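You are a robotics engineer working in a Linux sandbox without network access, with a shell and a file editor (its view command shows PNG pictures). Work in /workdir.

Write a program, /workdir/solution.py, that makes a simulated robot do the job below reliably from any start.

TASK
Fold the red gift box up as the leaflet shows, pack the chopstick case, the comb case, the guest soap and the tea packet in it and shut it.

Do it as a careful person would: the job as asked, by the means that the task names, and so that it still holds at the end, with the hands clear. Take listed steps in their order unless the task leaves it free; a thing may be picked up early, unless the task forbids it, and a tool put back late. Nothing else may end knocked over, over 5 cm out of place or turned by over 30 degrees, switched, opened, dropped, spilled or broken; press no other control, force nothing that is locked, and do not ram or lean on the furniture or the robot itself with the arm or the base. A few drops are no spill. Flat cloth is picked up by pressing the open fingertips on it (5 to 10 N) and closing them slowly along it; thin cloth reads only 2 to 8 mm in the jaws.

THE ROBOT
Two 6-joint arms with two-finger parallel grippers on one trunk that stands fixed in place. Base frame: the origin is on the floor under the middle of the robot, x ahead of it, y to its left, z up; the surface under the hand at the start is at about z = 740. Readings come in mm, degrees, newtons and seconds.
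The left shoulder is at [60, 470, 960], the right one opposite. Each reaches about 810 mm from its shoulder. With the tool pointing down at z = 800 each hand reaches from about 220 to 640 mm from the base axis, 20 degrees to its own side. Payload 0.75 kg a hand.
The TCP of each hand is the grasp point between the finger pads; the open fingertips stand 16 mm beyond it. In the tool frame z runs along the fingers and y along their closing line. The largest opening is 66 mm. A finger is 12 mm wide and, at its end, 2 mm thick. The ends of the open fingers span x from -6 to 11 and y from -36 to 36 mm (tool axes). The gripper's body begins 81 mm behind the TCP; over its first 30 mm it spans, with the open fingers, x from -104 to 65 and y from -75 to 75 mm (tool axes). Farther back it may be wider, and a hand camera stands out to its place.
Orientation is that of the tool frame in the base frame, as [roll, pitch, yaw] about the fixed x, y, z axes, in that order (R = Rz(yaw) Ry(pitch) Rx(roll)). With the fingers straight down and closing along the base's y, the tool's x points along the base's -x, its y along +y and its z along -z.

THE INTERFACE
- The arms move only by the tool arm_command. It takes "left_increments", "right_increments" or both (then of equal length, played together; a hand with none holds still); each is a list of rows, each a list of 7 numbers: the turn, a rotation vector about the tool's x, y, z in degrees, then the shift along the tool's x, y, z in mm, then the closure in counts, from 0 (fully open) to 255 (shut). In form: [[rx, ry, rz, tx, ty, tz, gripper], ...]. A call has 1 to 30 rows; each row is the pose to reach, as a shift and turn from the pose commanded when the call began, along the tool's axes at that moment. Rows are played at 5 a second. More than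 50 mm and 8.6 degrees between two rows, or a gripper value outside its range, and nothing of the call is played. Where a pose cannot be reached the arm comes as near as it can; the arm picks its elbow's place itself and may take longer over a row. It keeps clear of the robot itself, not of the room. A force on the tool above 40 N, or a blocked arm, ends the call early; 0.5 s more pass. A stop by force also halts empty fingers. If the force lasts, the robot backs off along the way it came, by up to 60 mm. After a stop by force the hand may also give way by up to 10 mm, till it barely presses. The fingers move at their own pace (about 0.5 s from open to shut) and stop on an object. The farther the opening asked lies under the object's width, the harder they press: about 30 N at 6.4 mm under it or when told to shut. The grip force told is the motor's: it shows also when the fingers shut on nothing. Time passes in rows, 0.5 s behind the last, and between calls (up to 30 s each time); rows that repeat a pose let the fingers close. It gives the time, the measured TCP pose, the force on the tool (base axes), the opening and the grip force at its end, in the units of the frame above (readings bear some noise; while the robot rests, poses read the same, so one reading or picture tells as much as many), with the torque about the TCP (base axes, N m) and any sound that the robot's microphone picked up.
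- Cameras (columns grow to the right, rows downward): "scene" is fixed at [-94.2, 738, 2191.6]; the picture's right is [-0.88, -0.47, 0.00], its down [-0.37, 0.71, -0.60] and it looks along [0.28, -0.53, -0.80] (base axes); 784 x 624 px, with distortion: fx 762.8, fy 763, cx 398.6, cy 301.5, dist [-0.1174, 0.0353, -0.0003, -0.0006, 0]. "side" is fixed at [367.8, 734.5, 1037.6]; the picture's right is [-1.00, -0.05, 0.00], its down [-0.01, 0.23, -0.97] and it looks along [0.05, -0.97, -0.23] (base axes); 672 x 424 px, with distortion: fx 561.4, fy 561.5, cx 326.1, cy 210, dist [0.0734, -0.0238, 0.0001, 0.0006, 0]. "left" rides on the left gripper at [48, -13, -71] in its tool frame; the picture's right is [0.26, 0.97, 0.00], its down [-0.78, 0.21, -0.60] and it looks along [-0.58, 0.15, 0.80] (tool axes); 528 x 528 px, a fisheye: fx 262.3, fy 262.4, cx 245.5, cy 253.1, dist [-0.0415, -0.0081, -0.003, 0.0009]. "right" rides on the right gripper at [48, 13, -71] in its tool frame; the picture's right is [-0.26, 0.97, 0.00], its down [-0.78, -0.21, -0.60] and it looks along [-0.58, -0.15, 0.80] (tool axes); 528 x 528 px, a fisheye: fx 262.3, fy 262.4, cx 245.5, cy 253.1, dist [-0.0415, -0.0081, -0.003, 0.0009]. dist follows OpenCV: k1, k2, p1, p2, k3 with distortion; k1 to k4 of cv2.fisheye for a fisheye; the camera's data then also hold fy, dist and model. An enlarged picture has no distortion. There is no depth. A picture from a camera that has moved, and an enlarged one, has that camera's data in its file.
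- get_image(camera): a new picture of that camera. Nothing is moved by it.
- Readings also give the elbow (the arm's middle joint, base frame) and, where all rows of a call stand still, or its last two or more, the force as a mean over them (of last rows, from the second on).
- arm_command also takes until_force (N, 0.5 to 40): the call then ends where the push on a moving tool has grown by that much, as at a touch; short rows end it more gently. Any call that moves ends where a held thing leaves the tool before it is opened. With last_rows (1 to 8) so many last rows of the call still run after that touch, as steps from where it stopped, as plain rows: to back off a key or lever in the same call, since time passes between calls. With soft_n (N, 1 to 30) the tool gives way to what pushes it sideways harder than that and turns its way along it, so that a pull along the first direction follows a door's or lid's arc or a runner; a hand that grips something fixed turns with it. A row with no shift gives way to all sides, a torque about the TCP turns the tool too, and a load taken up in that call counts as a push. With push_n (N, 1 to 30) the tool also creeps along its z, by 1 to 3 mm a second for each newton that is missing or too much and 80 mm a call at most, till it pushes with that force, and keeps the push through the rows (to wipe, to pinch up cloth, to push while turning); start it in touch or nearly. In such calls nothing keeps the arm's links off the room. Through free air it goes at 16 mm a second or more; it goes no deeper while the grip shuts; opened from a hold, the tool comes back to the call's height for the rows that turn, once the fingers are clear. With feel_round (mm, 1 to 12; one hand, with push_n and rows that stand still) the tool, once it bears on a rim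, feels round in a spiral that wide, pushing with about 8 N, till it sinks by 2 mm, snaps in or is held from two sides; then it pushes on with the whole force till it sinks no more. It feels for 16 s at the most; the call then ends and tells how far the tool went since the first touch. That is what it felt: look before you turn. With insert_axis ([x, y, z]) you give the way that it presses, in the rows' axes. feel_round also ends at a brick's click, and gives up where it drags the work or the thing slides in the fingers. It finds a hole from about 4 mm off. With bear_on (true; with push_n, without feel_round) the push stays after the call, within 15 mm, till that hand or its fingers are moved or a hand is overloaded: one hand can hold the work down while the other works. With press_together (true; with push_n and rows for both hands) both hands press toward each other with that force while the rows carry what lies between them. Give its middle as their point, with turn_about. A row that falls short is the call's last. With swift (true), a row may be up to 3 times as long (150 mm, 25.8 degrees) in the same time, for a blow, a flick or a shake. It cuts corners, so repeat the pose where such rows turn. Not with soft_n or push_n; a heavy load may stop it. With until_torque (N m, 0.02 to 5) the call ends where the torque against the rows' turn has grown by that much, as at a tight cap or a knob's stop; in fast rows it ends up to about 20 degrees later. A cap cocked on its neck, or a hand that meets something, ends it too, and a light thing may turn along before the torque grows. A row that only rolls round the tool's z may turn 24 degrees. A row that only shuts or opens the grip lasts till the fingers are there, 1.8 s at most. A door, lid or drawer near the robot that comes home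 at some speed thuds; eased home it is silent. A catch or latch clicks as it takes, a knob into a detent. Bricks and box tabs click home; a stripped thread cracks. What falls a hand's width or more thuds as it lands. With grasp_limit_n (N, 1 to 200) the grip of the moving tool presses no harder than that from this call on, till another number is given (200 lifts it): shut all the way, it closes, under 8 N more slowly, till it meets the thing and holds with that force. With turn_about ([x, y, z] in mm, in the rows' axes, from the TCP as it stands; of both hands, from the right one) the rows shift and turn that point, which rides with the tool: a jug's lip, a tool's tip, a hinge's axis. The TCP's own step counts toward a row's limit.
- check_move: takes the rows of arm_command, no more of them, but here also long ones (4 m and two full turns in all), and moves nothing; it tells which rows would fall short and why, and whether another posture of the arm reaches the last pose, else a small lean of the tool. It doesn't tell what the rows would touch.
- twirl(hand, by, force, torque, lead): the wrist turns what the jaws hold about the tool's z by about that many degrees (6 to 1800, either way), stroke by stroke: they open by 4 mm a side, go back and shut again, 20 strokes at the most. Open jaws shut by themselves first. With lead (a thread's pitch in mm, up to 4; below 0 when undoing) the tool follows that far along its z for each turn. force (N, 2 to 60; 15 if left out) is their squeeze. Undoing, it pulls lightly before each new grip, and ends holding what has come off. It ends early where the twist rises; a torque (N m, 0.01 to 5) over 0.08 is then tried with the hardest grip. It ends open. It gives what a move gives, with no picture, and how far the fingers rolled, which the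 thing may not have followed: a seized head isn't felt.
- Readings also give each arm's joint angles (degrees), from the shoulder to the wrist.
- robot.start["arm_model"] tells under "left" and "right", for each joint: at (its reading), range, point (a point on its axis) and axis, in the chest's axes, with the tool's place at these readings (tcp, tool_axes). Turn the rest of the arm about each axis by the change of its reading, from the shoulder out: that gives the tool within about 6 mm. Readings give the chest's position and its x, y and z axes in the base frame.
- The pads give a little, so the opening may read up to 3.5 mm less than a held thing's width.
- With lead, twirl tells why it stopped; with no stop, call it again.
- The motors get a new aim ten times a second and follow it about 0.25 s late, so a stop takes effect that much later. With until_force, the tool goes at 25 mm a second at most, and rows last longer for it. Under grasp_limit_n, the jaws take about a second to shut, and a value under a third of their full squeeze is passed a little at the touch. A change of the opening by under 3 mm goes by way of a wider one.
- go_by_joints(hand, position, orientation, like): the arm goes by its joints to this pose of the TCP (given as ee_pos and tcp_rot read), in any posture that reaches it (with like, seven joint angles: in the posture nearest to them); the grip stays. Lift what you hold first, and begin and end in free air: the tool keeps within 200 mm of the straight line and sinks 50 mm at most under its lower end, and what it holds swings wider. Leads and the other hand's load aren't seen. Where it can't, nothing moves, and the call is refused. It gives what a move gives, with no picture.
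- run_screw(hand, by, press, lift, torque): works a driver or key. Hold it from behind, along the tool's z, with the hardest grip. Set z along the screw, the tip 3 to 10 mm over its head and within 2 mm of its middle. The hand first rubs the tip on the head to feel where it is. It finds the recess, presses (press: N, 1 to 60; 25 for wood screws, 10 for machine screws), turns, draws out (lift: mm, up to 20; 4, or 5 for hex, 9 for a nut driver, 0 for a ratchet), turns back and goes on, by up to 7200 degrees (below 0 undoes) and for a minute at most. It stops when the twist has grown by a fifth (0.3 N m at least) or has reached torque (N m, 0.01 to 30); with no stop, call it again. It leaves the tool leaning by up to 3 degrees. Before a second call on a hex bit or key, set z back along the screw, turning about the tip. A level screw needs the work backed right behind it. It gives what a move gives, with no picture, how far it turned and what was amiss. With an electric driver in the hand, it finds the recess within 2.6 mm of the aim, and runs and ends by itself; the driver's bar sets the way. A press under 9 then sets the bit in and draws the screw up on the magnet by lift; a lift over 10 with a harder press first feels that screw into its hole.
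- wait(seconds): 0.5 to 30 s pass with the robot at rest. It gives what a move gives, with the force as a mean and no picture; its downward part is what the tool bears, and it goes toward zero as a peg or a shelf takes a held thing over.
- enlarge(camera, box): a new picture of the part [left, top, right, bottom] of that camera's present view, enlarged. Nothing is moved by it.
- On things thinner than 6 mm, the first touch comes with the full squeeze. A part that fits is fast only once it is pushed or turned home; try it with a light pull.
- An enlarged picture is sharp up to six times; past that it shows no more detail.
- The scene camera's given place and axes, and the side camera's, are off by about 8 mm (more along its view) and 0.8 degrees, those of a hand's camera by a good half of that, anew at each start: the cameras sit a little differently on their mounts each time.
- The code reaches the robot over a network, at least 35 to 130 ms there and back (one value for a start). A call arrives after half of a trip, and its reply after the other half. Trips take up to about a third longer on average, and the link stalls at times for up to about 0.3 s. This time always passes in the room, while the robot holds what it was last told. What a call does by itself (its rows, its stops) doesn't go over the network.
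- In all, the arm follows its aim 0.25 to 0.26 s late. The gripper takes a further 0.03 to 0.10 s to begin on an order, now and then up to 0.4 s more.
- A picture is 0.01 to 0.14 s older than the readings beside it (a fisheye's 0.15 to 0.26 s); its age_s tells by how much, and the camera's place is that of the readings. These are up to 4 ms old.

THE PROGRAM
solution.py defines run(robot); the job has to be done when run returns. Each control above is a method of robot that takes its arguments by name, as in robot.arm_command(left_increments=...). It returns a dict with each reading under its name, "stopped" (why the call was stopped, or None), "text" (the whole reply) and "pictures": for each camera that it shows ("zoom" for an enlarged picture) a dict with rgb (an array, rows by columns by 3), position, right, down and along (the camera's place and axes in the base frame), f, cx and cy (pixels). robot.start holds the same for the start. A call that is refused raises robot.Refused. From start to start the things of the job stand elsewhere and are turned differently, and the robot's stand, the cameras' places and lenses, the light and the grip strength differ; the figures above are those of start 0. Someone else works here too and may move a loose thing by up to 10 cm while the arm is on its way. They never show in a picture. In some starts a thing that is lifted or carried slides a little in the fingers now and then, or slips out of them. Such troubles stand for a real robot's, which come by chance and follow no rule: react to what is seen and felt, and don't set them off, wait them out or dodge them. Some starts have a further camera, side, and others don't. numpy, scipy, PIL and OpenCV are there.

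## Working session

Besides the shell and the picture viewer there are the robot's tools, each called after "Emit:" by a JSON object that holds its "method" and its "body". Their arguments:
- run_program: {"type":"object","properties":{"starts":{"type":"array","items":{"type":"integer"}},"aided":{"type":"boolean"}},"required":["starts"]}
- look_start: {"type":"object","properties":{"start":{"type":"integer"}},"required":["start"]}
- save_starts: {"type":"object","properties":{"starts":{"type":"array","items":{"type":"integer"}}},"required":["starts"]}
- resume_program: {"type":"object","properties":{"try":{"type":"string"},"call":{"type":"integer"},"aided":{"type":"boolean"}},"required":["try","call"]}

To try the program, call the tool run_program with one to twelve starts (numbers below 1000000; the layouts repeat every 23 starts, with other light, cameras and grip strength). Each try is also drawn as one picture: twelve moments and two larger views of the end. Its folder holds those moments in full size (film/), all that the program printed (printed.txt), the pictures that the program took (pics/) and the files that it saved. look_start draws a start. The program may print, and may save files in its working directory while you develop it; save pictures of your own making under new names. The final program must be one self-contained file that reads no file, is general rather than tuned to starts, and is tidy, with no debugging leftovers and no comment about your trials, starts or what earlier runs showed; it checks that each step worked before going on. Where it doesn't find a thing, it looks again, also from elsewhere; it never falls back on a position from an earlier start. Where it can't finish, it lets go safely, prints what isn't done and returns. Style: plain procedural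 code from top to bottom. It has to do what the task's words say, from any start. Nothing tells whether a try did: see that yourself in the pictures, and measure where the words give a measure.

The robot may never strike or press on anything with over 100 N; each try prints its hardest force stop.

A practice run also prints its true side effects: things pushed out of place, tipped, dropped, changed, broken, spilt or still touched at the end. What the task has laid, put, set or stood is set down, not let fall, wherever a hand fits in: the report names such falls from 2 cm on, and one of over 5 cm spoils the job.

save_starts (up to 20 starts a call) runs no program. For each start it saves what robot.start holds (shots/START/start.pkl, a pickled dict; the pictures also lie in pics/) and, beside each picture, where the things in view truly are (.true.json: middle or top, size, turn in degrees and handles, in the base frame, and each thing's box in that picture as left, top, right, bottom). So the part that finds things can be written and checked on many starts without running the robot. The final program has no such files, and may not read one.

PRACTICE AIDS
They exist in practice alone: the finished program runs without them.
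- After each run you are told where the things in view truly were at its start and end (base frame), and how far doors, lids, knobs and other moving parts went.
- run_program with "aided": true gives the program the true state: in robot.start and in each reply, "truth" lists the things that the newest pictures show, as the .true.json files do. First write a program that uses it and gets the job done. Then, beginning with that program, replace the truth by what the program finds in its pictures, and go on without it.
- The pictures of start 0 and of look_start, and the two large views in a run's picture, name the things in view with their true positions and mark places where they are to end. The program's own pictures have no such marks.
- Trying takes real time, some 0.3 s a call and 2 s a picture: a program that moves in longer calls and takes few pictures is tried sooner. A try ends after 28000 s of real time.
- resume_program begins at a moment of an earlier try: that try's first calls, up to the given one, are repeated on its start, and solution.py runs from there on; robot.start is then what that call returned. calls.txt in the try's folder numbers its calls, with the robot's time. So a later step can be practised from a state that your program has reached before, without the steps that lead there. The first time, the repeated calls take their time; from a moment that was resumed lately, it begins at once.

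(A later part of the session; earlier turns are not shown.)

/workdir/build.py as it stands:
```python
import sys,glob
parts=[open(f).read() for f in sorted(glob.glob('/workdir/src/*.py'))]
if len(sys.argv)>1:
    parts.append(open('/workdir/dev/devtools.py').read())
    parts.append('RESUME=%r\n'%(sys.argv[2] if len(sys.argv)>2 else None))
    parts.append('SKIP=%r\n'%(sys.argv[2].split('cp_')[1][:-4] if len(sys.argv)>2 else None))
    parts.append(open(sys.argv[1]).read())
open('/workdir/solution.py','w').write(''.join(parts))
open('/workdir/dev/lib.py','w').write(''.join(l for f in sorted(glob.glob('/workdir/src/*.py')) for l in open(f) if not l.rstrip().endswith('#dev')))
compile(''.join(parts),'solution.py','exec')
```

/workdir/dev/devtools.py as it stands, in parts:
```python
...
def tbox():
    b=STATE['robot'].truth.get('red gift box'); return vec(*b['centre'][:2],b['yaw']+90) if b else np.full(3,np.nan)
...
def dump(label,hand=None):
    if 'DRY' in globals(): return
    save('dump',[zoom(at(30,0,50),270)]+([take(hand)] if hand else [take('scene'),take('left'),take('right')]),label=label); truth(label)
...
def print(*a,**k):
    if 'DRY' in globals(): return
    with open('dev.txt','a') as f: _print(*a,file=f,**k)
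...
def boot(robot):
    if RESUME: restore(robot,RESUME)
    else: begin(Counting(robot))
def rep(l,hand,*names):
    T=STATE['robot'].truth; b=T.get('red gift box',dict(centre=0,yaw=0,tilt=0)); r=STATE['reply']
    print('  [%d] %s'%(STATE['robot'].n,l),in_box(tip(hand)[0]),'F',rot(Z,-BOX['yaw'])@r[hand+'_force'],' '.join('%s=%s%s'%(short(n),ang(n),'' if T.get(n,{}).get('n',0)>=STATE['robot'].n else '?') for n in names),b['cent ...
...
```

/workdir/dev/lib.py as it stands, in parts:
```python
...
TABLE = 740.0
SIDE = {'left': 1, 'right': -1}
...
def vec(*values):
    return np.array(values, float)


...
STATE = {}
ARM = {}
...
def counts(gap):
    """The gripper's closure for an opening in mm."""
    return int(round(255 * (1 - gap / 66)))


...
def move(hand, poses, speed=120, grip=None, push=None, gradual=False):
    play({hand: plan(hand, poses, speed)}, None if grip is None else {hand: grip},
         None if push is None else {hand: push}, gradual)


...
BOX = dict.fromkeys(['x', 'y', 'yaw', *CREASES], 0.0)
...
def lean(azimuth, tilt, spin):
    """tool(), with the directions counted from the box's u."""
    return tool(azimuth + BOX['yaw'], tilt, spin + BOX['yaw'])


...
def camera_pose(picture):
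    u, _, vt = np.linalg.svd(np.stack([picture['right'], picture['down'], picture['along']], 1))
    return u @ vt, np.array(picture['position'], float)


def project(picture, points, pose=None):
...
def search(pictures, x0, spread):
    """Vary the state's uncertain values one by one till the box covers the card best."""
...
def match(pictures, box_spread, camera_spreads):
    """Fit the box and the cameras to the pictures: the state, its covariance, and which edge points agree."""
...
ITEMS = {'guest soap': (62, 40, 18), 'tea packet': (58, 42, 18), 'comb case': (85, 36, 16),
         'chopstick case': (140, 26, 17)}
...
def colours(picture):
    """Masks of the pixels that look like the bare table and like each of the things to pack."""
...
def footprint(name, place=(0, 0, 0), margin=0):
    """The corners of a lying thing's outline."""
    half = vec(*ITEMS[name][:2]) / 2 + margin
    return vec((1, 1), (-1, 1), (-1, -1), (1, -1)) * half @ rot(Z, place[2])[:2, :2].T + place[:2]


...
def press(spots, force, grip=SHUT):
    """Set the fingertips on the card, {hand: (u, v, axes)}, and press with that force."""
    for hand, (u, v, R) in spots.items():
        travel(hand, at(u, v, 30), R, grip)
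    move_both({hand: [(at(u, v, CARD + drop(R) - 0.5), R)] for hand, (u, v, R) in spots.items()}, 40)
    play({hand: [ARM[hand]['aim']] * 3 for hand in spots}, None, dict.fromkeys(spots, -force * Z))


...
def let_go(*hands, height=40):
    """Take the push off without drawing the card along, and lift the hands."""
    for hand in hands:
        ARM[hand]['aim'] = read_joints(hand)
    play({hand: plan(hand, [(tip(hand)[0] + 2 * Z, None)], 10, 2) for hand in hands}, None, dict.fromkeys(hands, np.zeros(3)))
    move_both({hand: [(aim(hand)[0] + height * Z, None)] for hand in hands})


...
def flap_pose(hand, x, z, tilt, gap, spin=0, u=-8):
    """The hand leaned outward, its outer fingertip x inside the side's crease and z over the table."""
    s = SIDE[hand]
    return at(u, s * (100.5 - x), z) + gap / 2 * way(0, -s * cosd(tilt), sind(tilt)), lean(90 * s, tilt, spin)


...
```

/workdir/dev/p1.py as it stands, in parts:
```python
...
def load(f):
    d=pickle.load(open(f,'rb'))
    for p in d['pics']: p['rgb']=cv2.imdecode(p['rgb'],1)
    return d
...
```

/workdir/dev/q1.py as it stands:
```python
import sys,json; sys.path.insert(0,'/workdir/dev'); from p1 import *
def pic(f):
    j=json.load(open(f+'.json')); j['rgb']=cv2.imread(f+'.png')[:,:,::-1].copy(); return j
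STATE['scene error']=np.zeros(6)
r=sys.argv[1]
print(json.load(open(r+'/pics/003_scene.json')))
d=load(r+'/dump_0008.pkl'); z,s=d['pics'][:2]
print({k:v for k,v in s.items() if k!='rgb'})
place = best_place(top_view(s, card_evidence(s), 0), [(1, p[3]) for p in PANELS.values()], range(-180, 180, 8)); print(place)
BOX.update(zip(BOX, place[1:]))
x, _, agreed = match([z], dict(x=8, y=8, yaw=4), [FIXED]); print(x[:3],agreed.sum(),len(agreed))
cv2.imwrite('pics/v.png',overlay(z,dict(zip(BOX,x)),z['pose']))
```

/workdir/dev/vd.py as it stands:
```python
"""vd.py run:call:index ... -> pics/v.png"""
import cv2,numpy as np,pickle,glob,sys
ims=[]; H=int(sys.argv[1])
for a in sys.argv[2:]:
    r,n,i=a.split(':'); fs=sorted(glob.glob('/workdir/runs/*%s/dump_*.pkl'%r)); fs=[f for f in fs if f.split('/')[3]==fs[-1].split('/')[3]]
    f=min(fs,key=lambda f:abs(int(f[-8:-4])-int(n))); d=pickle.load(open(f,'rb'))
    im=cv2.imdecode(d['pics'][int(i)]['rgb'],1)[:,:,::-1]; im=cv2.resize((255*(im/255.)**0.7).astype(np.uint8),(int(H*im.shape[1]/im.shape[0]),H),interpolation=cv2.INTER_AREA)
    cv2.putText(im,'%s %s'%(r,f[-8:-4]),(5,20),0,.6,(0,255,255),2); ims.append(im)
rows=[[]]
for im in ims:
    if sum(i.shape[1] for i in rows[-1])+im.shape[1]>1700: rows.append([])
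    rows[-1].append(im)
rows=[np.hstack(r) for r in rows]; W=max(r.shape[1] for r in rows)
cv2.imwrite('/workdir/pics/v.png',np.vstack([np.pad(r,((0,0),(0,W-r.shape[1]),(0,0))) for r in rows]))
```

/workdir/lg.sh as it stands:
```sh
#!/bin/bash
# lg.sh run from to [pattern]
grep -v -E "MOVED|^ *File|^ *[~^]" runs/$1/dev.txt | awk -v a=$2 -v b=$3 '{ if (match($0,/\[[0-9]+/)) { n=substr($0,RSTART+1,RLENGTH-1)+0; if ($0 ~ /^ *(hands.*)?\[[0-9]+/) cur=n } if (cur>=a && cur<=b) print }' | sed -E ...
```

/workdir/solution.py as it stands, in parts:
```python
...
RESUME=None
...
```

View /workdir/pics/v.png

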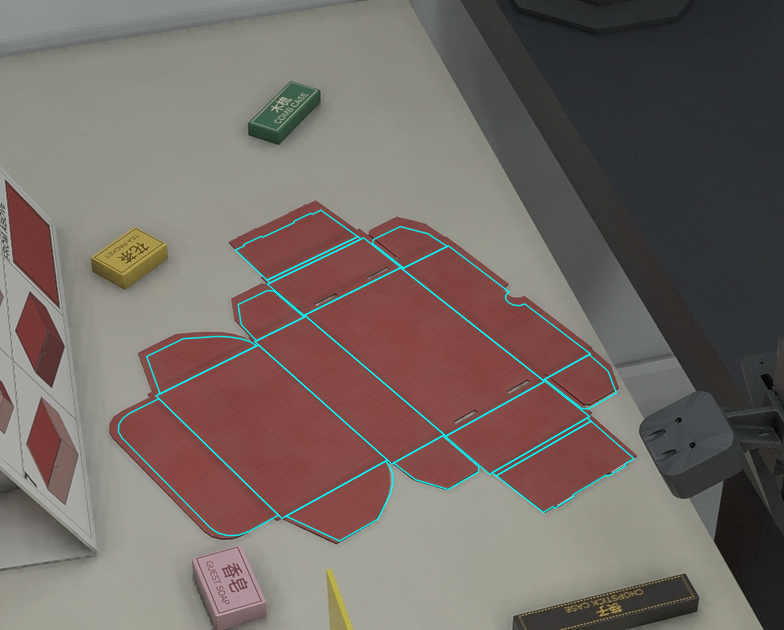

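```bash
cd /workdir; cat >> dev/q1.py <<'E'
print(d['truth']['red gift box'])
BOX.update(tbox(d))
x,C,n=match([z],{},[vec(40,40,40,1.5,1.5,1.5)]); print(x[-6:],n.sum(),len(n), x[-6:-3]@z['pose'][0])
for f in sorted(glob.glob('runs/06[01]_*/cp_clear_the_way.pkl')):
    c=pickle.load(open(f,'rb'))
    if 'scene error' in c['STATE']:
        e=c['STATE']['scene error']; R,t=camera_pose(c['start']['pictures']['scene']); print(f[5:16],e[:3]@R,e[3:]@R,c['STATE']['frame'],c['truth']['red gift box'].get('size'))
E
python3 dev/q1.py runs/061_start79 | tail -14
```

```text
[ 351.5 -114.9   21.6] 82 132
{'name': 'red gift box', 'centre': [369.0, -85.0, 741.0], 'size': [201.0, 112.0, 2.0], 'yaw': -68.0, 'tilt': 0, 'foot_top_z': [740.0, 742.0], 'n': 8}
[ -7.6  -9.  -10.9   0.7  -0.5   0.2] 392 403 [ 4.7  1.7 15.2]
061_start69 [-3.2 -5.7  3.2] [-0.1  0.1 -0.4] [-4.   2.   0.2] [201.0, 112.0, 2.0]
061_start70 [-10.3 -10.3   6.3] [-0.2  0.2 -0.1] [ 1.2 -0.8  0. ] [201.0, 112.0, 2.0]
061_start71 [ 0.1  3.2 -8.1] [-0.4 -0.3 -0.7] [2.1 8.2 0.6] [201.0, 112.0, 2.0]
061_start72 [-1.  -1.3 20.9] [0.1 0.6 0. ] [-5.1  0.8 -0.2] [201.0, 112.0, 2.0]
061_start73 [-6.6 -5.8 -9.6] [-0.1 -0.1 -0.1] [-0.6 -1.4 -1.1] [201.0, 112.0, 2.0]
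061_start74 [-8.4 -4.7  1.6] [-0.3  0.8  0.8] [-0.5 -1.5  0.1] [201.0, 112.0, 2.0]
061_start75 [-6.5 -6.1  2.9] [-0.4  0.8  0.5] [-2.1 -3.  -0.2] [201.0, 112.0, 2.0]
061_start76 [-1.6  1.1  7.4] [-0.4  0.2 -0.5] [-3.7  1.7 -0.8] [201.0, 112.0, 2.0]
061_start77 [ 7.  -1.7 12.4] [0.2 0.1 0.8] [-4.3  2.1  0.9] [201.0, 112.0, 2.0]
061_start78 [  6.    8.3 -10.9] [ 0.5 -0.5  0. ] [-0.4  4.1 -0.1] [201.0, 112.0, 2.0]
061_start80 [3.8 0.1 2.8] [-0.3  0.1  0.4] [-7.2 -2.5 -0.1] [201.0, 112.0, 2.0]
```

```bash
cd /workdir; cat > dev/q2.py <<'E'
import sys; sys.path.insert(0,'/workdir/dev'); from p1 import *
ims=[]
for a in sys.argv[1:]:
    r,n,*k=a.split(':'); k=int(k[0]) if k else 0
    d=load('/workdir/runs/%s/item_%04d.pkl'%(r,int(n))); bl=pickle.load(open('/workdir/runs/%s/blind.pkl'%r,'rb'))
    for h in SIDE: ARM[h]=dict(blind=bl[h])
    p=d['pics'][k]; im=np.ascontiguousarray((255*(p['rgb']/255.)**0.6).astype(np.uint8)[:,:,::-1]); name=d['name']
    m=colours(p); im2=im.copy(); im2[m[name]>0]=(255,0,255); im2[m['table']>0]=(0,160,0)
    if p['camera'] in SIDE: im2[bl[p['camera']]]=(255,100,0)
    for z in (0,ITEMS[name][2]):
        px=np.int32(project(p,np.c_[footprint(name,d['place']),[TABLE+z]*4])); cv2.polylines(im,[px],True,(255,255,0),1); cv2.polylines(im2,[px],True,(255,255,0),1)
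    ims.append(cv2.resize(np.vstack([im,im2]),(400,800),interpolation=cv2.INTER_AREA))
cv2.imwrite('/workdir/pics/v.png',np.hstack(ims))
E
python3 dev/q2.py 061_start80:96 061_start80:513 061_start80:521 061_start77:104
```

```text
(no output)
```

View /workdir/pics/v.png

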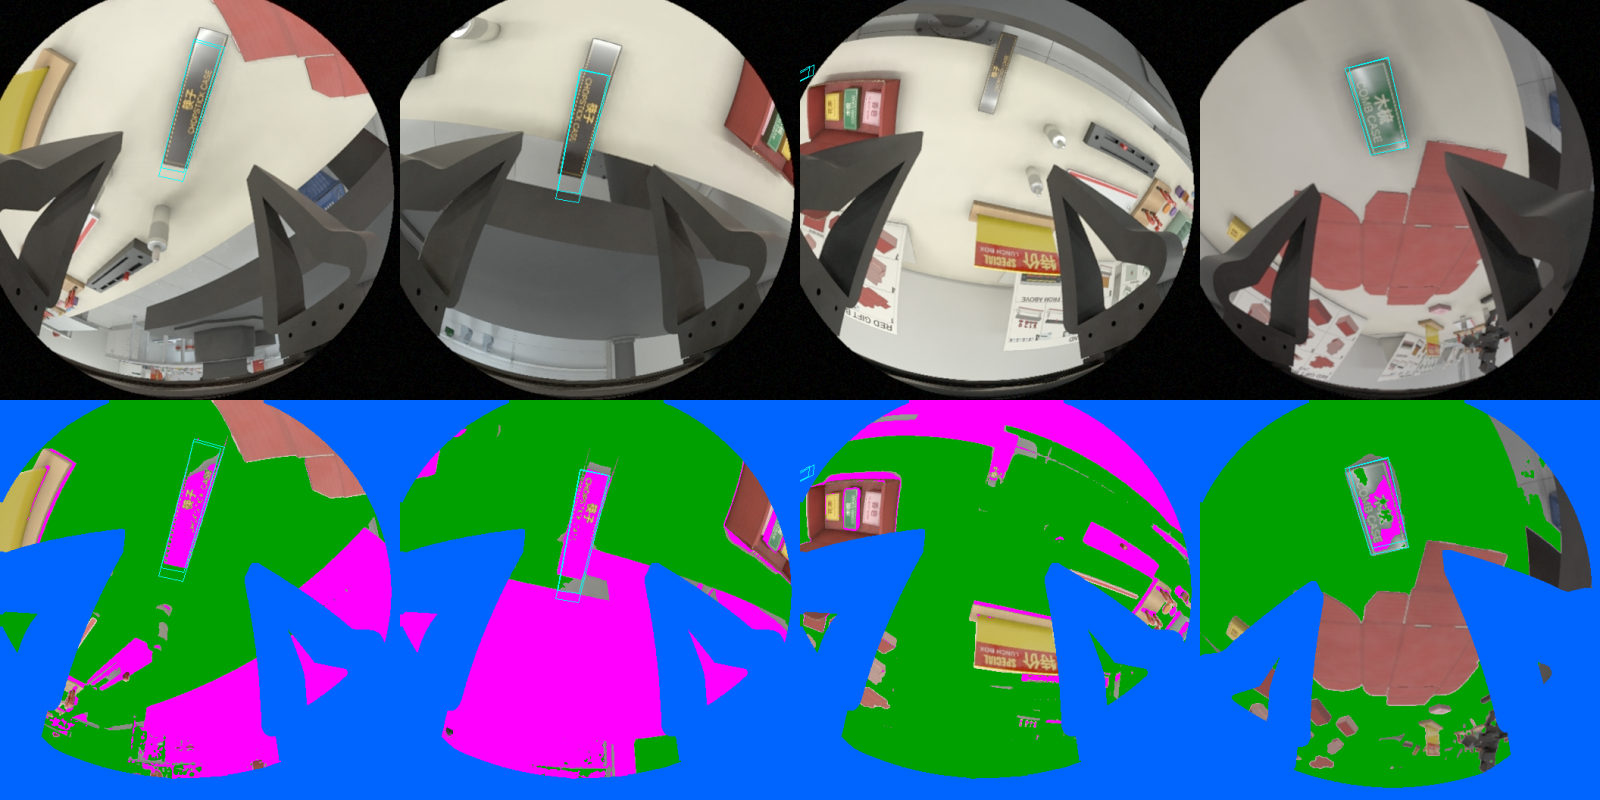

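```bash
cd /workdir; python3 - <<'E'
import glob,re
for r in sorted(glob.glob('runs/0[56][0-9]_*')):
    try: L=open(r+'/dev.txt').read().split('\n')
    except: continue
    if r[5:8]<'057': continue
    ph=''; last=''; out=[]
    for l in L:
        if l.startswith('CHECKPOINT'): ph=l.split()[1]
        if ' MOVED' in l and re.search('soap|tea|comb|chop',l):
            if not re.search('down',last): out.append('%s|%s'%(ph,re.sub(r'\.0\b','',l.replace('MOVED','').strip())))
        elif re.search(r'\] (took|down|find)',l): last=l
    print(r[5:], *[('\n     '+o) for o in out[:3]])
E
```

```text
059_start24
059_start26
059_start29
059_start33
059_start34
059_start35
059_start37
059_start39
059_start40
059_start41
059_start44
059_start45
060_start47
060_start48
060_start50
060_start51
060_start53
060_start54
060_start56
060_start59
060_start62
060_start65
060_start66
060_start67
061_start69 
     clear_the_way|95 chopstick case [323, 181, 748] -43 -> [340, 176, 748] -43 
     clear_the_way|96 chopstick case [340, 176, 748] -43 -> [376, 165, 748] -43 
     clear_the_way|97 chopstick case [376, 165, 748] -43 -> [374, 155, 748] -43
061_start70
061_start71
061_start72 
     clear_the_way|93 comb case [422, -419, 748] 14 -> [413, -439, 748] 15 
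     clear_the_way|94 comb case [413, -439, 748] 15 -> [397, -476, 748] 25
061_start73
061_start74 
     clear_the_way|107 tea packet [441, -380, 749] 24 -> [429, -418, 749] 28 
     clear_the_way|108 tea packet [429, -418, 749] 28 -> [417, -459, 749] 35
061_start75
061_start76
061_start77
061_start78
061_start79
061_start80
```

```bash
cd /workdir; grep -E "MOVED" runs/061_start78/dev.txt | grep -v knurled | head; echo; grep -E "MOVED" runs/061_start71/dev.txt | grep -v knurled | head; echo; ./lg.sh 061_start78 318 360; cat runs/061_start78/printed.txt | tail -5
```

```text
  MOVED 216 tea packet [553.0, -375.0, 749.0] 97.0 -> [556.0, -311.0, 749.0] 98.0

  BOXMOVED 234 raise_front [367.0, -104.0, 745.0] -2.0 -> [368.0, -104.0, 746.0] -1.0 3
  MOVED 293 chopstick case [324.0, 193.0, 748.0] 54.0 -> [339.0, 245.0, 748.0] 53.0
  BOXMOVED 360 fold_right_ears [368.0, -104.0, 741.0] -1.0 -> [415.0, 30.0, 741.0] -1.0 0

 [318] -85 41 [-5.6 158.4 47. ] F [-0.3 0.5 -5.8] Louter=5.4 Ltop=45.8 Linner=8.7 [375, -101] 0.0 0 gap 56.0
 [319] -72 49 [-5.2 152.8 52.3] F [-5.7 9.4 0.8] Louter=7.6 Ltop=53.6 Linner=10.8 [375, -101] 0.0 0 gap 44.1
 [320] -57 51 [-5.1 139.3 53.8] F [-6.6 9.1 2.6] Louter=6.3 Ltop=70.4 Linner=14.6 [375, -101] 0.0 0 gap 40.5
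 [321] -41 48 [-5.4 121.6 54.7] F [-3.2 5.7 3.8] Louter=8.6 Ltop=91.5 Linner=15.3 [375, -100] 0.0 0 gap 40.4
 [322] -31 34 [-7.1 116.5 41.5] F [6.4 -8.6 -4.4] Louter=-0.0 Ltop=116.3 Linner=14.7 [375, -100] 0.0 0 gap 32.4
 [323] -27 26 [-7.8 115.9 30.4] F [2.6 -1.8 4.3] Louter=-0.0 Ltop=131.6 Linner=13.5 [375, -100] 0.0 0 gap 24.6
 [325] -34 38 [-6.9 120.1 43.6] F [0. 0.6 -6.6] Louter=4.4 Ltop=114.2 Linner=9.0 [375, -100] 0.0 0 gap 32.7
 [326] -56 43 [-6.6 146.1 42.9] F [-6.8 10. 1.3] Louter=0.5 Ltop=87.7 Linner=7.3 [375, -100] 0.0 0 gap 19.8
 [327] shut [-7. 161. 42.5] F [3.1 -3.8 -0.1] Louter=1.8 Ltop=78.5 Linner=7.2 [375, -100] 0.0 0 gap 1.1
[331 610s] knee | ([375, -100], 0, 0) front=83 Lbackear=90 Lfrontear=88 Linner=4 Louter=19 Ltop=74 Rtop=40
 [332] -70 12 [-8.5 139.4 22. ] F [7.2 -9.1 -5.2] Louter=19.2 Ltop=73.5 Linner=4.4 [375, -100] 0.0 0 gap 66.1
 [333] -55 13 [-5.8 123.3 23.8] F [-6.8 8.9 1.6] Louter=19.2 Ltop=73.5 Linner=4.4 [375, -100] 0.0 0 gap 66.1
 [334] -43 29 [-6.8 115.6 41.8] F [7.9 -9.8 -5.5] Louter=36.1 Ltop=73.5 Linner=4.4 [375, -100] 0.0 0 gap 66.1
 [335] -34 39 [-5.7 106.4 53. ] F [-0.2 1.2 -7. ] Louter=50.3 Ltop=73.5 Linner=4.4 [375, -100] 0.0 0 gap 66.1
 [336] -23 47 [-5.6 95.7 59.4] F [-6. 9.6 1.1] Louter=62.8 Ltop=73.4 Linner=4.4 [375, -100] 0.0 0 gap 66.1
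 [337] -11 51 [-5.3 83.3 64. ] F [-6.4 10.6 2.2] Louter=77.8 Ltop=73.4 Linner=4.4 [375, -100] 0.0 0 gap 66.1
 [338] -1 52 [-5.4 74.2 66.3] F [-7.4 10.1 1.4] Louter=88.3 Ltop=73.4 Linner=4.4 [375, -100] 0.0 0 gap 66.1
 [339] -2 50 [-6.9 80.3 60.9] F [9.1 -9.7 -3.2] Louter=89.4 Ltop=71.9 Linner=4.4 [376, -101] 0.0 0 gap 50.3
 [340] -1 38 [-3.6 78.5 48.7] F [-6.5 10.3 3.1] Louter=90.8 Ltop=81.2 Linner=8.1 [376, -101] 0.0 0 gap 50.3
 [341] -1 27 [-1.8 81.3 34.6] F [-7. 10.8 3.2] Louter=90.8 Ltop=85.3 Linner=32.9 [376, -101] 0.0 0 gap 41.8
 [342] -1 17 [-4.6 87. 19.4] F [-8.2 14. 3.2] Louter=89.9 Ltop=86.0 Linner=63.4 [376, -101] 0.0 0 gap 28.9
 [343] -1 10 [-5.8 89.7 10.5] F [-4.5 8.6 4.4] Louter=89.7 Ltop=86.3 Linner=75.5 [377, -102] -1.0 0 gap 22.4
 [344] 5 19 clicks 0 [-9.3 98. 17.3] F [6.1 -12.8 -0.5] Louter=89.6 Ltop=83.7 Linner=96.8 [377, -102] -1.0 0 gap 6.5
 [345] 5 10 clicks 0 [-9.4 97.7 6.6] F [1.3 -2.8 10.9] Louter=89.5 Ltop=86.1 Linner=94.3 [377, -102] -1.0 0 gap 6.4
 [347] 3.5 19 clicks 0 [-9.7 98.7 11.2] F [8.5 -16.2 -10.1] Louter=89.5 Ltop=84.7 Linner=95.7 [376, -101] 0.0 0 gap 6.0
 [348] 3.5 10 clicks 0 [-9.7 98.7 8.7] F [-4.5 7.6 16.2] Louter=89.5 Ltop=86.4 Linner=94.0 [376, -101] 0.0 0 gap 6.0
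 [350] 5.5 19 clicks 0 [-8. 98.8 14.6] F [10.9 -17.9 -1. ] Louter=89.6 Ltop=86.2 Linner=94.2 [376, -101] 0.0 0 gap 6.6
 [351] 5.5 10 clicks 0 [-9.8 98.7 5.5] F [0.6 -1.9 8.9] Louter=89.5 Ltop=86.9 Linner=93.5 [376, -101] 0.0 0 gap 6.3
 [353] 0 19 clicks 0 [-8.5 98.6 13.1] F [10.9 -18.8 -2. ] Louter=89.8 Ltop=86.1 Linner=94.4 [376, -101] 0.0 0 gap 5.2
 [354] 0 10 clicks 0 [-8.8 98.2 12.8] F [-0.7 1.1 20.4] Louter=89.8 Ltop=86.1 Linner=94.4 [376, -101] 0.0 0 gap 5.2
Traceback (most recent call last):
<run_path>.Failed: the left side wall did not click home
[359 648s] failed | ([376, -101], 0, 0) front=84 Lbackear=90 Lfrontear=90 Linner=93 Louter=90 Ltop=86 Rtop=40
FAILED in lock_left_side 355 Failed('the left side wall did not click home')
```

```bash
cd /workdir; ./lg.sh 061_start71 345 425
```

```text
 [345] -1 27 [-5.4 82.6 35.8] F [-5.8 8.5 3.4] Louter=90.8 Ltop=88.9 Linner=27.9 [369, -104] -1.0 0 gap 42.0
 [346] -1 17 [-4.4 87.5 21.1] F [-6.6 9.2 2.6] Louter=90.3 Ltop=97.4 Linner=47.4 [369, -104] -2.0 0 gap 33.5
STOPPED 347 stopped in row 3 (left hand): the held thing left the tool; the commanded pose is now the measured one
 [348] -1 10 [-7.4 90.4 15.2] F [-6.8 10. 0.3] Louter=89.4 Ltop=99.7 Linner=57.6 [369, -104] -2.0 0 gap 24.4
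 [349] 5 19 clicks 0 [-8.4 99.5 19.1] F [10.9 -17.2 -9.5] Louter=89.7 Ltop=75.3 Linner=105.0 [368, -104] -1.0 0 gap 6.2
 TEXT 350 heard: click, click
 [350] 5 10 clicks 2 [-8.9 99.1 11.4] F [-3.8 2. 10.3] Louter=89.5 Ltop=90.2 Linner=90.2 [368, -104] -1.0 0 gap 6.6
CHECKPOINT fold_right_ears 351
[359 630s] look right n627/753 [373.3 -95.5 -0.7] err [3.2 0.3 -0.4] back 86/85 lid 1/1
[365 637s] look right n575/668 [418.4 39.7 -0.3] err [1.4 -0.5 0. ] back 86/85 lid 1/1
 [368] over [33.3 -67.7 40.9] F [-6. -4.8 3.6] Rbackear=147.3 back=85.3 [415, 33] -1.0 0 gap 0.0
 [371] out [20.6 -177.3 89.9] F [8.4 4.1 -6.3] [415, 34] -1.0 0 gap 0.0
[375 661s] look right n602/702 [419. 42. -0.] err [1.9 -0.2 0.4] front 86/85 back 86/85 lid 1/1 Lfrontear 82/90 Rbackear 88/?
 [379] over [-30.8 -69.1 18.7] F [-7.2 -7.7 3.1] Rfrontear=147.9 front=85.3 [416, 36] -1.0 0 gap 0.3
 [382] out [-30.5 -146.2 84.1] F [5.1 6.9 -4.8] Rfrontear=87.8 [416, 36] -1.0 0 gap 0.3
[386 694s] look right n606/699 [419.7 44. -0.3] err [1.6 -0.2 0.1] front 86/85 back 86/85 lid 0/1 Rfrontear 88/?
CHECKPOINT lock_right_side 386
 [389] -124 10 [-8.5 -193.3 18.1] F [1.1 1.1 3.2] Router=0.0 Rtop=37.0 Rinner=5.9 [416, 36] -1.0 0 gap 65.9
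 [390] -112 13 [-7.3 -181.3 20.7] F [-6.9 -5.4 2.1] Router=0.0 Rtop=37.0 Rinner=5.9 [416, 36] -1.0 0 gap 65.9
 [391] -102 26 [-8.3 -174.4 28.8] F [-0.3 0.4 -6.3] Router=0.0 Rtop=37.0 Rinner=5.9 [416, 36] -1.0 0 gap 65.9
 [392] -85 41 [-7.8 -160.5 44. ] F [-1.2 -1. -4.2] Router=2.1 Rtop=46.6 Rinner=7.9 [416, 36] -1.0 0 gap 56.5
 [393] -72 49 [-7.5 -154.5 50.8] F [-2.4 -3.2 -4.7] Router=5.6 Rtop=53.8 Rinner=9.8 [416, 36] -1.0 0 gap 43.9
 [394] -57 51 [-6.5 -140.5 57. ] F [-5.8 -6.7 2.1] Router=7.6 Rtop=67.8 Rinner=12.6 [416, 36] -1.0 0 gap 39.7
 [395] -41 48 [-4.5 -124.1 57.4] F [-0.6 -2.5 4. ] Router=8.6 Rtop=85.8 Rinner=15.4 [417, 36] 0.0 0 gap 39.7
 [396] -31 34 [-6.6 -116.5 44.3] F [1.3 1.3 4. ] Router=-0.0 Rtop=112.5 Rinner=15.5 [417, 36] -1.0 0 gap 32.6
 [397] -27 26 [-8.3 -116.3 34.3] F [1.7 1.4 3.5] Router=-0.0 Rtop=125.7 Rinner=14.4 [417, 36] -1.0 0 gap 24.3
 [399] -34 38 [-8.9 -124.3 40. ] F [-0.4 -1.6 -6.6] Router=4.0 Rtop=109.2 Rinner=10.4 [417, 36] -1.0 0 gap 32.5
 [400] -56 43 [-7. -148.5 45.9] F [-6.2 -7.7 2.1] Router=1.6 Rtop=81.1 Rinner=7.6 [417, 36] -1.0 0 gap 19.8
 [401] shut [-7.4 -158.9 43.3] F [8.5 9. 0. ] Router=-0.0 Rtop=80.4 Rinner=6.9 [417, 37] -1.0 0 gap 1.1
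[405 725s] knee | ([417, 37], -1, 0) Lbackear=90 Lfrontear=90 Linner=89 Louter=90 Ltop=92 Rbackear=88 Rfrontear=88 Rinner=6 Router=14 Rtop=72
 [406] -70 12 [-9.8 -139.7 20.2] F [7.8 6.8 -5.1] Router=14.0 Rtop=71.7 Rinner=6.5 [417, 37] -1.0 0 gap 65.7
 [407] -55 13 [-7.7 -127. 26.6] F [-5.6 -5.5 3.3] Router=14.0 Rtop=71.7 Rinner=6.5 [417, 37] -1.0 0 gap 65.7
 [408] -43 29 [-6.4 -120.5 41.3] F [6.6 4.2 -3.9] Router=26.3 Rtop=71.7 Rinner=6.5 [418, 38] -1.0 0 gap 65.8
 [409] -34 39 [-3.4 -113.7 49.3] F [0.1 -3.4 -4.4] Router=37.1 Rtop=71.7 Rinner=6.5 [419, 39] 0.0 0 gap 65.8
 [410] -23 47 [-2.2 -103.6 58.7] F [-5.4 -8.9 1.6] Router=50.6 Rtop=71.7 Rinner=6.5 [420, 39] 0.0 0 gap 65.8
 [411] -11 51 [-3.1 -86.9 69.4] F [-7.9 -7.4 3.6] Router=70.3 Rtop=71.7 Rinner=6.5 [420, 39] 0.0 0 gap 65.8
 [412] -1 52 [-3.4 -75.1 72. ] F [-7.7 -7.9 4. ] Router=82.5 Rtop=71.7 Rinner=6.5 [420, 39] 0.0 0 gap 65.7
 [413] -2 50 [-5.6 -77.9 69. ] F [6. 5.6 4.5] Router=87.7 Rtop=71.7 Rinner=6.5 [420, 39] 0.0 0 gap 48.9
 [414] -1 38 [-5. -72.1 68.4] F [-8.7 -9.5 19.5] Router=93.0 Rtop=71.7 Rinner=6.5 [420, 39] 0.0 0 gap 48.7
 [415] -1 27 [-4.2 -67.1 63.1] F [-8.4 -8.7 23.3] Router=100.0 Rtop=71.7 Rinner=6.5 [420, 40] 0.0 0 gap 41.2
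 [416] -1 17 [-3.7 -69.2 58.1] F [-12.1 -12. 30.9] Router=102.4 Rtop=71.7 Rinner=6.5 [421, 40] 0.0 0 gap 29.5
STOPPED 417 stopped in row 3 (right hand): the force on the tool passed its limit at 40 N (the readings are from after the stop); the commanded pose is now the measured o
Traceback (most recent call last):
<run_path>.Stopped: stopped in row 3 (right hand): the force on the tool passed its limit at 40 N (the readings are from after the stop); the commanded pose is now the me
[421 739s] failed | ([422, 41], 0, 0) Lbackear=90 Lfrontear=90 Linner=89 Louter=90 Ltop=91 Rbackear=170 Rfrontear=171 Rinner=6 Router=102 Rtop=72
```

```bash
cd /workdir; for r in runs/06[01]_*; do echo "${r:5} $(grep -E '\] knee' $r/dev.txt | head -1 | sed -E 's/.*\) //' | sed -E 's/ [A-Za-z]+=[0-9]+\?//g') | $(grep -E 'clicks' $r/dev.txt | sed -E 's/.*\] ([0-9.]+) ([0-9]+) clicks ([0-9]).*top=([0-9.]+).*inner=([0-9.]+).*/\1:\3:\4:\5/' | awk 'NR%2==0' | tr '\n' ' ')"; done; python3 dev/vd.py 560 061_start78:359:0 061_start78:359:2 061_start78:359:3
```

```text
060_start47  | 
060_start48  | 
060_start50  | 
060_start51  | 
060_start53  | 
060_start54  | 
060_start56  | 
060_start59  | 
060_start62  | 
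060_start65  | 
060_start66  | 
060_start67  | 
061_start69 back=85? front=84 Lbackear=87 Lfrontear=88 Linner=6 Louter=20 Ltop=69 Rtop=38 | 5:2:88.7:91.8 5:2:89.3:91.2 
061_start70 back=86? front=85 Lbackear=90 Lfrontear=87 Linner=6 Louter=18 Ltop=74 Rtop=38 | 5:2:89.4:91.1 5:0:75.3:105.0 3.5:2:89.6:90.9 
061_start71 back=85? front=85 Lbackear=90 Lfrontear=85 Linner=4 Louter=20 Ltop=71 Rtop=37 | 5:2:90.2:90.2 
061_start72 back=85? front=85 Lbackear=88 Lfrontear=85 Linner=6 Louter=18 Ltop=69 Rtop=38 | 5:2:89.3:91.2 5:0:82.6:97.8 3.5:2:89.7:90.8 
061_start73  | 
061_start74 back=86? front=87 Lbackear=89 Lfrontear=88 Linner=5 Louter=19 Ltop=75 Rtop=37 | 5:2:88.6:91.9 5:2:89.1:91.3 
061_start75 back=86? front=84 Lbackear=89 Lfrontear=87 Linner=6 Louter=18 Ltop=72 Rtop=37 | 5:2:88.0:92.4 5:2:88.9:91.6 
061_start76 back=85? front=85 Lbackear=89 Lfrontear=88 Linner=6 Louter=20 Ltop=68 Rtop=39 | 5:2:89.2:91.3 5:2:88.7:91.8 
061_start77  | 
061_start78 back=86? front=83 Lbackear=90 Lfrontear=88 Linner=4 Louter=19 Ltop=74 Rtop=40 | 5:0:86.1:94.3 3.5:0:86.4:94.0 5.5:0:86.9:93.5 0:0:86.1:94.4 
061_start79  | 
061_start80 back=86? front=85 Lbackear=90 Lfrontear=87 Linner=6 Louter=18 Ltop=73 Rtop=38 | 5:2:88.4:92.1 5:0:81.5:99.0 3.5:2:89.7:90.8 
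```

```bash
cd /workdir; ls -la pics/v.png
```

```text
-rw-r--r-- 1 agent agent 1164190 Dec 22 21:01 pics/v.png
```

View /workdir/pics/v.png

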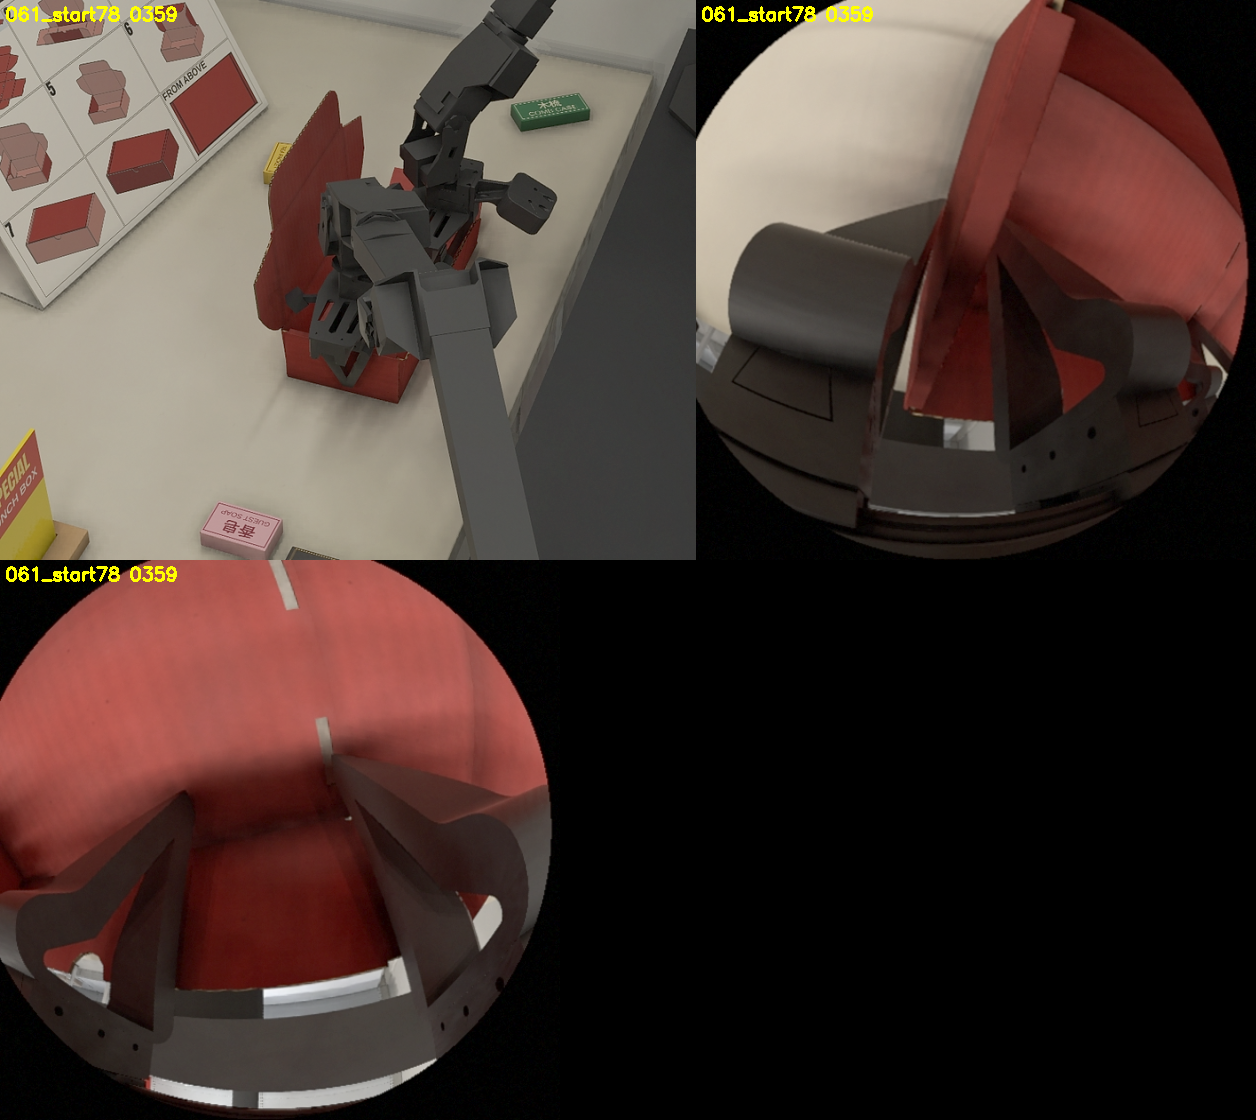

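```bash
cd /workdir; cat >> dev/devtools.py <<'E'
def at_call(n):
    """after boot from a checkpoint: take the commanded state of a later call"""
    with open(os.path.dirname(RESUME)+'/log.pkl','rb') as f:
        while True:
            m,k,d=pickle.load(f)
            if m==n: break
    for h in SIDE: ARM[h].update(sent=d[h]['sent'],aim=d[h]['aim'],heading=d[h]['heading'])
    STATE['robot'].n=n
E
cat > dev/r1.py <<'E'
def run(robot):
    boot(robot); at_call(355); hand='left'; ARM[hand]['grip']=counts(16)
    def strokes(gaps):
        for gap in gaps:
            for z, force in ((19, 0), (10, 12)):
                move(hand, [flap_pose(hand, -2, z, 0, 6, 180)], 8, counts(gap), -force * Z, True)
                rep('%s %s clicks %d' % (gap, z, STATE['clicks']), hand,'left top','left inner','front','back','left front ear','left back ear')
            move(hand, [flap_pose(hand, -1, 10, 0, 16, 180)], 20, counts(16), np.zeros(3))
            if STATE['clicks']>=2: return True
    STATE['clicks']=0
    rep('R','right','front')
    let_go('right',height=10); press({'right': (-20, -70, lean(-90,0,180))}, 20, 60)
    rep('R','right','front')
    strokes((5,3.5,5))
    dump('end')
E
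python3 build.py dev/r1.py /workdir/runs/061_start78/cp_lock_left_side.pkl
```

```text
(no output)
```

Emit:
{"method": "resume_program", "body": {"try": "061_start78", "call": 355, "aided": true}}

```text
start 78: the program ran to its end; ended at 659 s after 12 calls; force stops 0; side effects: gift box is still touched; gift box left side is still touched; picture: runs/062_start78/film.png
truly, at the start (base frame, mm): red gift box middle [362.0, -110.0, 741.0], turned -92.0 degrees; chopstick case middle [322.0, 215.0, 748.0], turned -45.0 degrees; red gift box inside top [366.0, -110.0, 742.0], turned -92.0 degrees; comb case middle [309.0, -510.0, 748.0], turned -144.0 degrees; guest soap middle [538.0, 106.0, 749.0], turned 88.0 degrees; tea packet middle [552.0, -375.0, 749.0], turned 98.0 degrees; red gift box left front ear middle [283.0, 15.0, 741.0], turned to -0.0 degrees (shut 90.0, open 0.0); red gift box left outer wall middle [366.0, 20.0, 741.0], turned to 0.0 degrees (shut 90.0, open 0.0); red gift box left wall top middle [367.0, 51.0, 741.0], turned to 0.0 degrees (shut 90.0, open 0.0); red gift box left inner wall middle [367.0, 81.0, 741.0], turned to 0.0 degrees (shut 90.0, open 0.0); red gift box front wall middle [278.0, -107.0, 741.0], turned to 0.0 degrees (shut 90.0, open 0.0); red gift box right inner wall middle [357.0, -300.0, 741.0], turned to 0.0 degrees (shut 90.0, open 0.0); red gift box right wall top middle [358.0, -270.0, 741.0], turned to 0.0 degrees (shut 90.0, open 0.0); red gift box left back ear middle [448.0, 11.0, 741.0], turned to 0.0 degrees (shut 90.0, open 0.0); red gift box right back ear middle [442.0, -235.0, 741.0], turned to 0.0 degrees (shut 90.0, open 0.0); red gift box right outer wall middle [359.0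, -239.0, 741.0], turned to 0.0 degrees (shut 90.0, open 0.0)
truly, at the end (base frame, mm): red gift box middle [375.0, -102.0, 741.0], turned -90.0 degrees; chopstick case middle [272.0, 224.0, 748.0], turned 0.0 degrees; red gift box inside top [379.0, -102.0, 742.0], turned -90.0 degrees; comb case middle [309.0, -510.0, 748.0], turned -144.0 degrees; guest soap middle [392.0, 205.0, 749.0], turned -1.0 degrees; tea packet middle [556.0, -310.0, 749.0], turned 98.0 degrees; red gift box left inner wall middle [374.0, -6.0, 770.0], turned to 91.6 degrees (shut 90.0, open 0.0); red gift box left outer wall middle [374.0, -1.0, 770.0], turned to 89.6 degrees (shut 90.0, open 0.0); red gift box left front ear middle [340.0, -4.0, 770.0], turned to 89.5 degrees (shut 90.0, open 0.0); red gift box left wall top middle [374.0, -3.0, 798.0], turned to 88.8 degrees (shut 90.0, open 0.0); red gift box left back ear middle [408.0, -3.0, 770.0], turned to 89.5 degrees (shut 90.0, open 0.0); red gift box right front ear middle [316.0, -226.0, 768.0], turned to -0.5 degrees (shut 90.0, open 0.0); red gift box right outer wall middle [375.0, -232.0, 741.0], turned to 0.1 degrees (shut 90.0, open 0.0); red gift box front wall middle [316.0, -103.0, 769.0], turned to 84.0 degrees (shut 90.0, open 0.0); red gift box right wall top middle [376.0, -262.0, 743.0], turned to 40.0 degrees (shut 90.0, open 0.0); red gift box right back ear middle [435.0, -225.0, 768.0], turned to -0.9 degrees (shut 90.0, open 0.0)
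truly, parts that move: red gift box left front ear turns from 90 (shut) to 0 (open) degrees: -0 at the start, -10.7 to 147.5 on the way, 89.5 at the end; red gift box left outer wall turns from 90 (shut) to 0 (open) degrees: 0 at the start, -0.2 to 90.8 on the way, 89.6 at the end; red gift box left wall top turns from 90 (shut) to 0 (open) degrees: 0 at the start, -1.4 to 132.4 on the way, 88.8 at the end; red gift box left inner wall turns from 90 (shut) to 0 (open) degrees: 0 at the start, 0 to 96.8 on the way, 91.6 at the end; red gift box front wall turns from 90 (shut) to 0 (open) degrees: 0 at the start, 0 to 145.9 on the way, 84 at the end; red gift box right inner wall turns from 90 (shut) to 0 (open) degrees: 0 at the start, 0 to 18.3 on the way, 5.4 at the end; red gift box right wall top turns from 90 (shut) to 0 (open) degrees: 0 at the start, 0 to 74.2 on the way, 40 at the end; red gift box left back ear turns from 90 (shut) to 0 (open) degrees: 0 at the start, -12.2 to 151.2 on the way, 89.5 at the end
```

```bash
cd /workdir; ./lg.sh 062_start78 355 400
```

```text
 [355] R [-34.5 -72.5 1.8] F [-0.9 -1.4 23.7] [375, -101] 0.0 0 gap 49.8
 TEXT 357 heard: click, click
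 [360] R [-21.9 -70.2 1.8] F [-4.4 -4.4 23.8] front=83.8 [375, -102] 0.0 0 gap 49.9
 [361] 5 19 clicks 2 [-7.6 97.6 14.3] F [11.8 -20.8 -3. ] Ltop=88.8 Linner=91.7 front=84.0 Lfrontear=89.4 Lbackear=89.4 [375, -102] 0.0 0 gap 5.5
 [362] 5 10 clicks 2 [-7.8 97.3 14.1] F [-3.4 3.8 20.2] Ltop=88.8 Linner=91.7 front=84.0 Lfrontear=89.5 Lbackear=89.5 [375, -102] 0.0 0 gap 5.5
[367 658s] end | ([375, -102], 0, 0) front=84 Lbackear=90 Lfrontear=90 Linner=92 Louter=90 Ltop=89 Rtop=40
```

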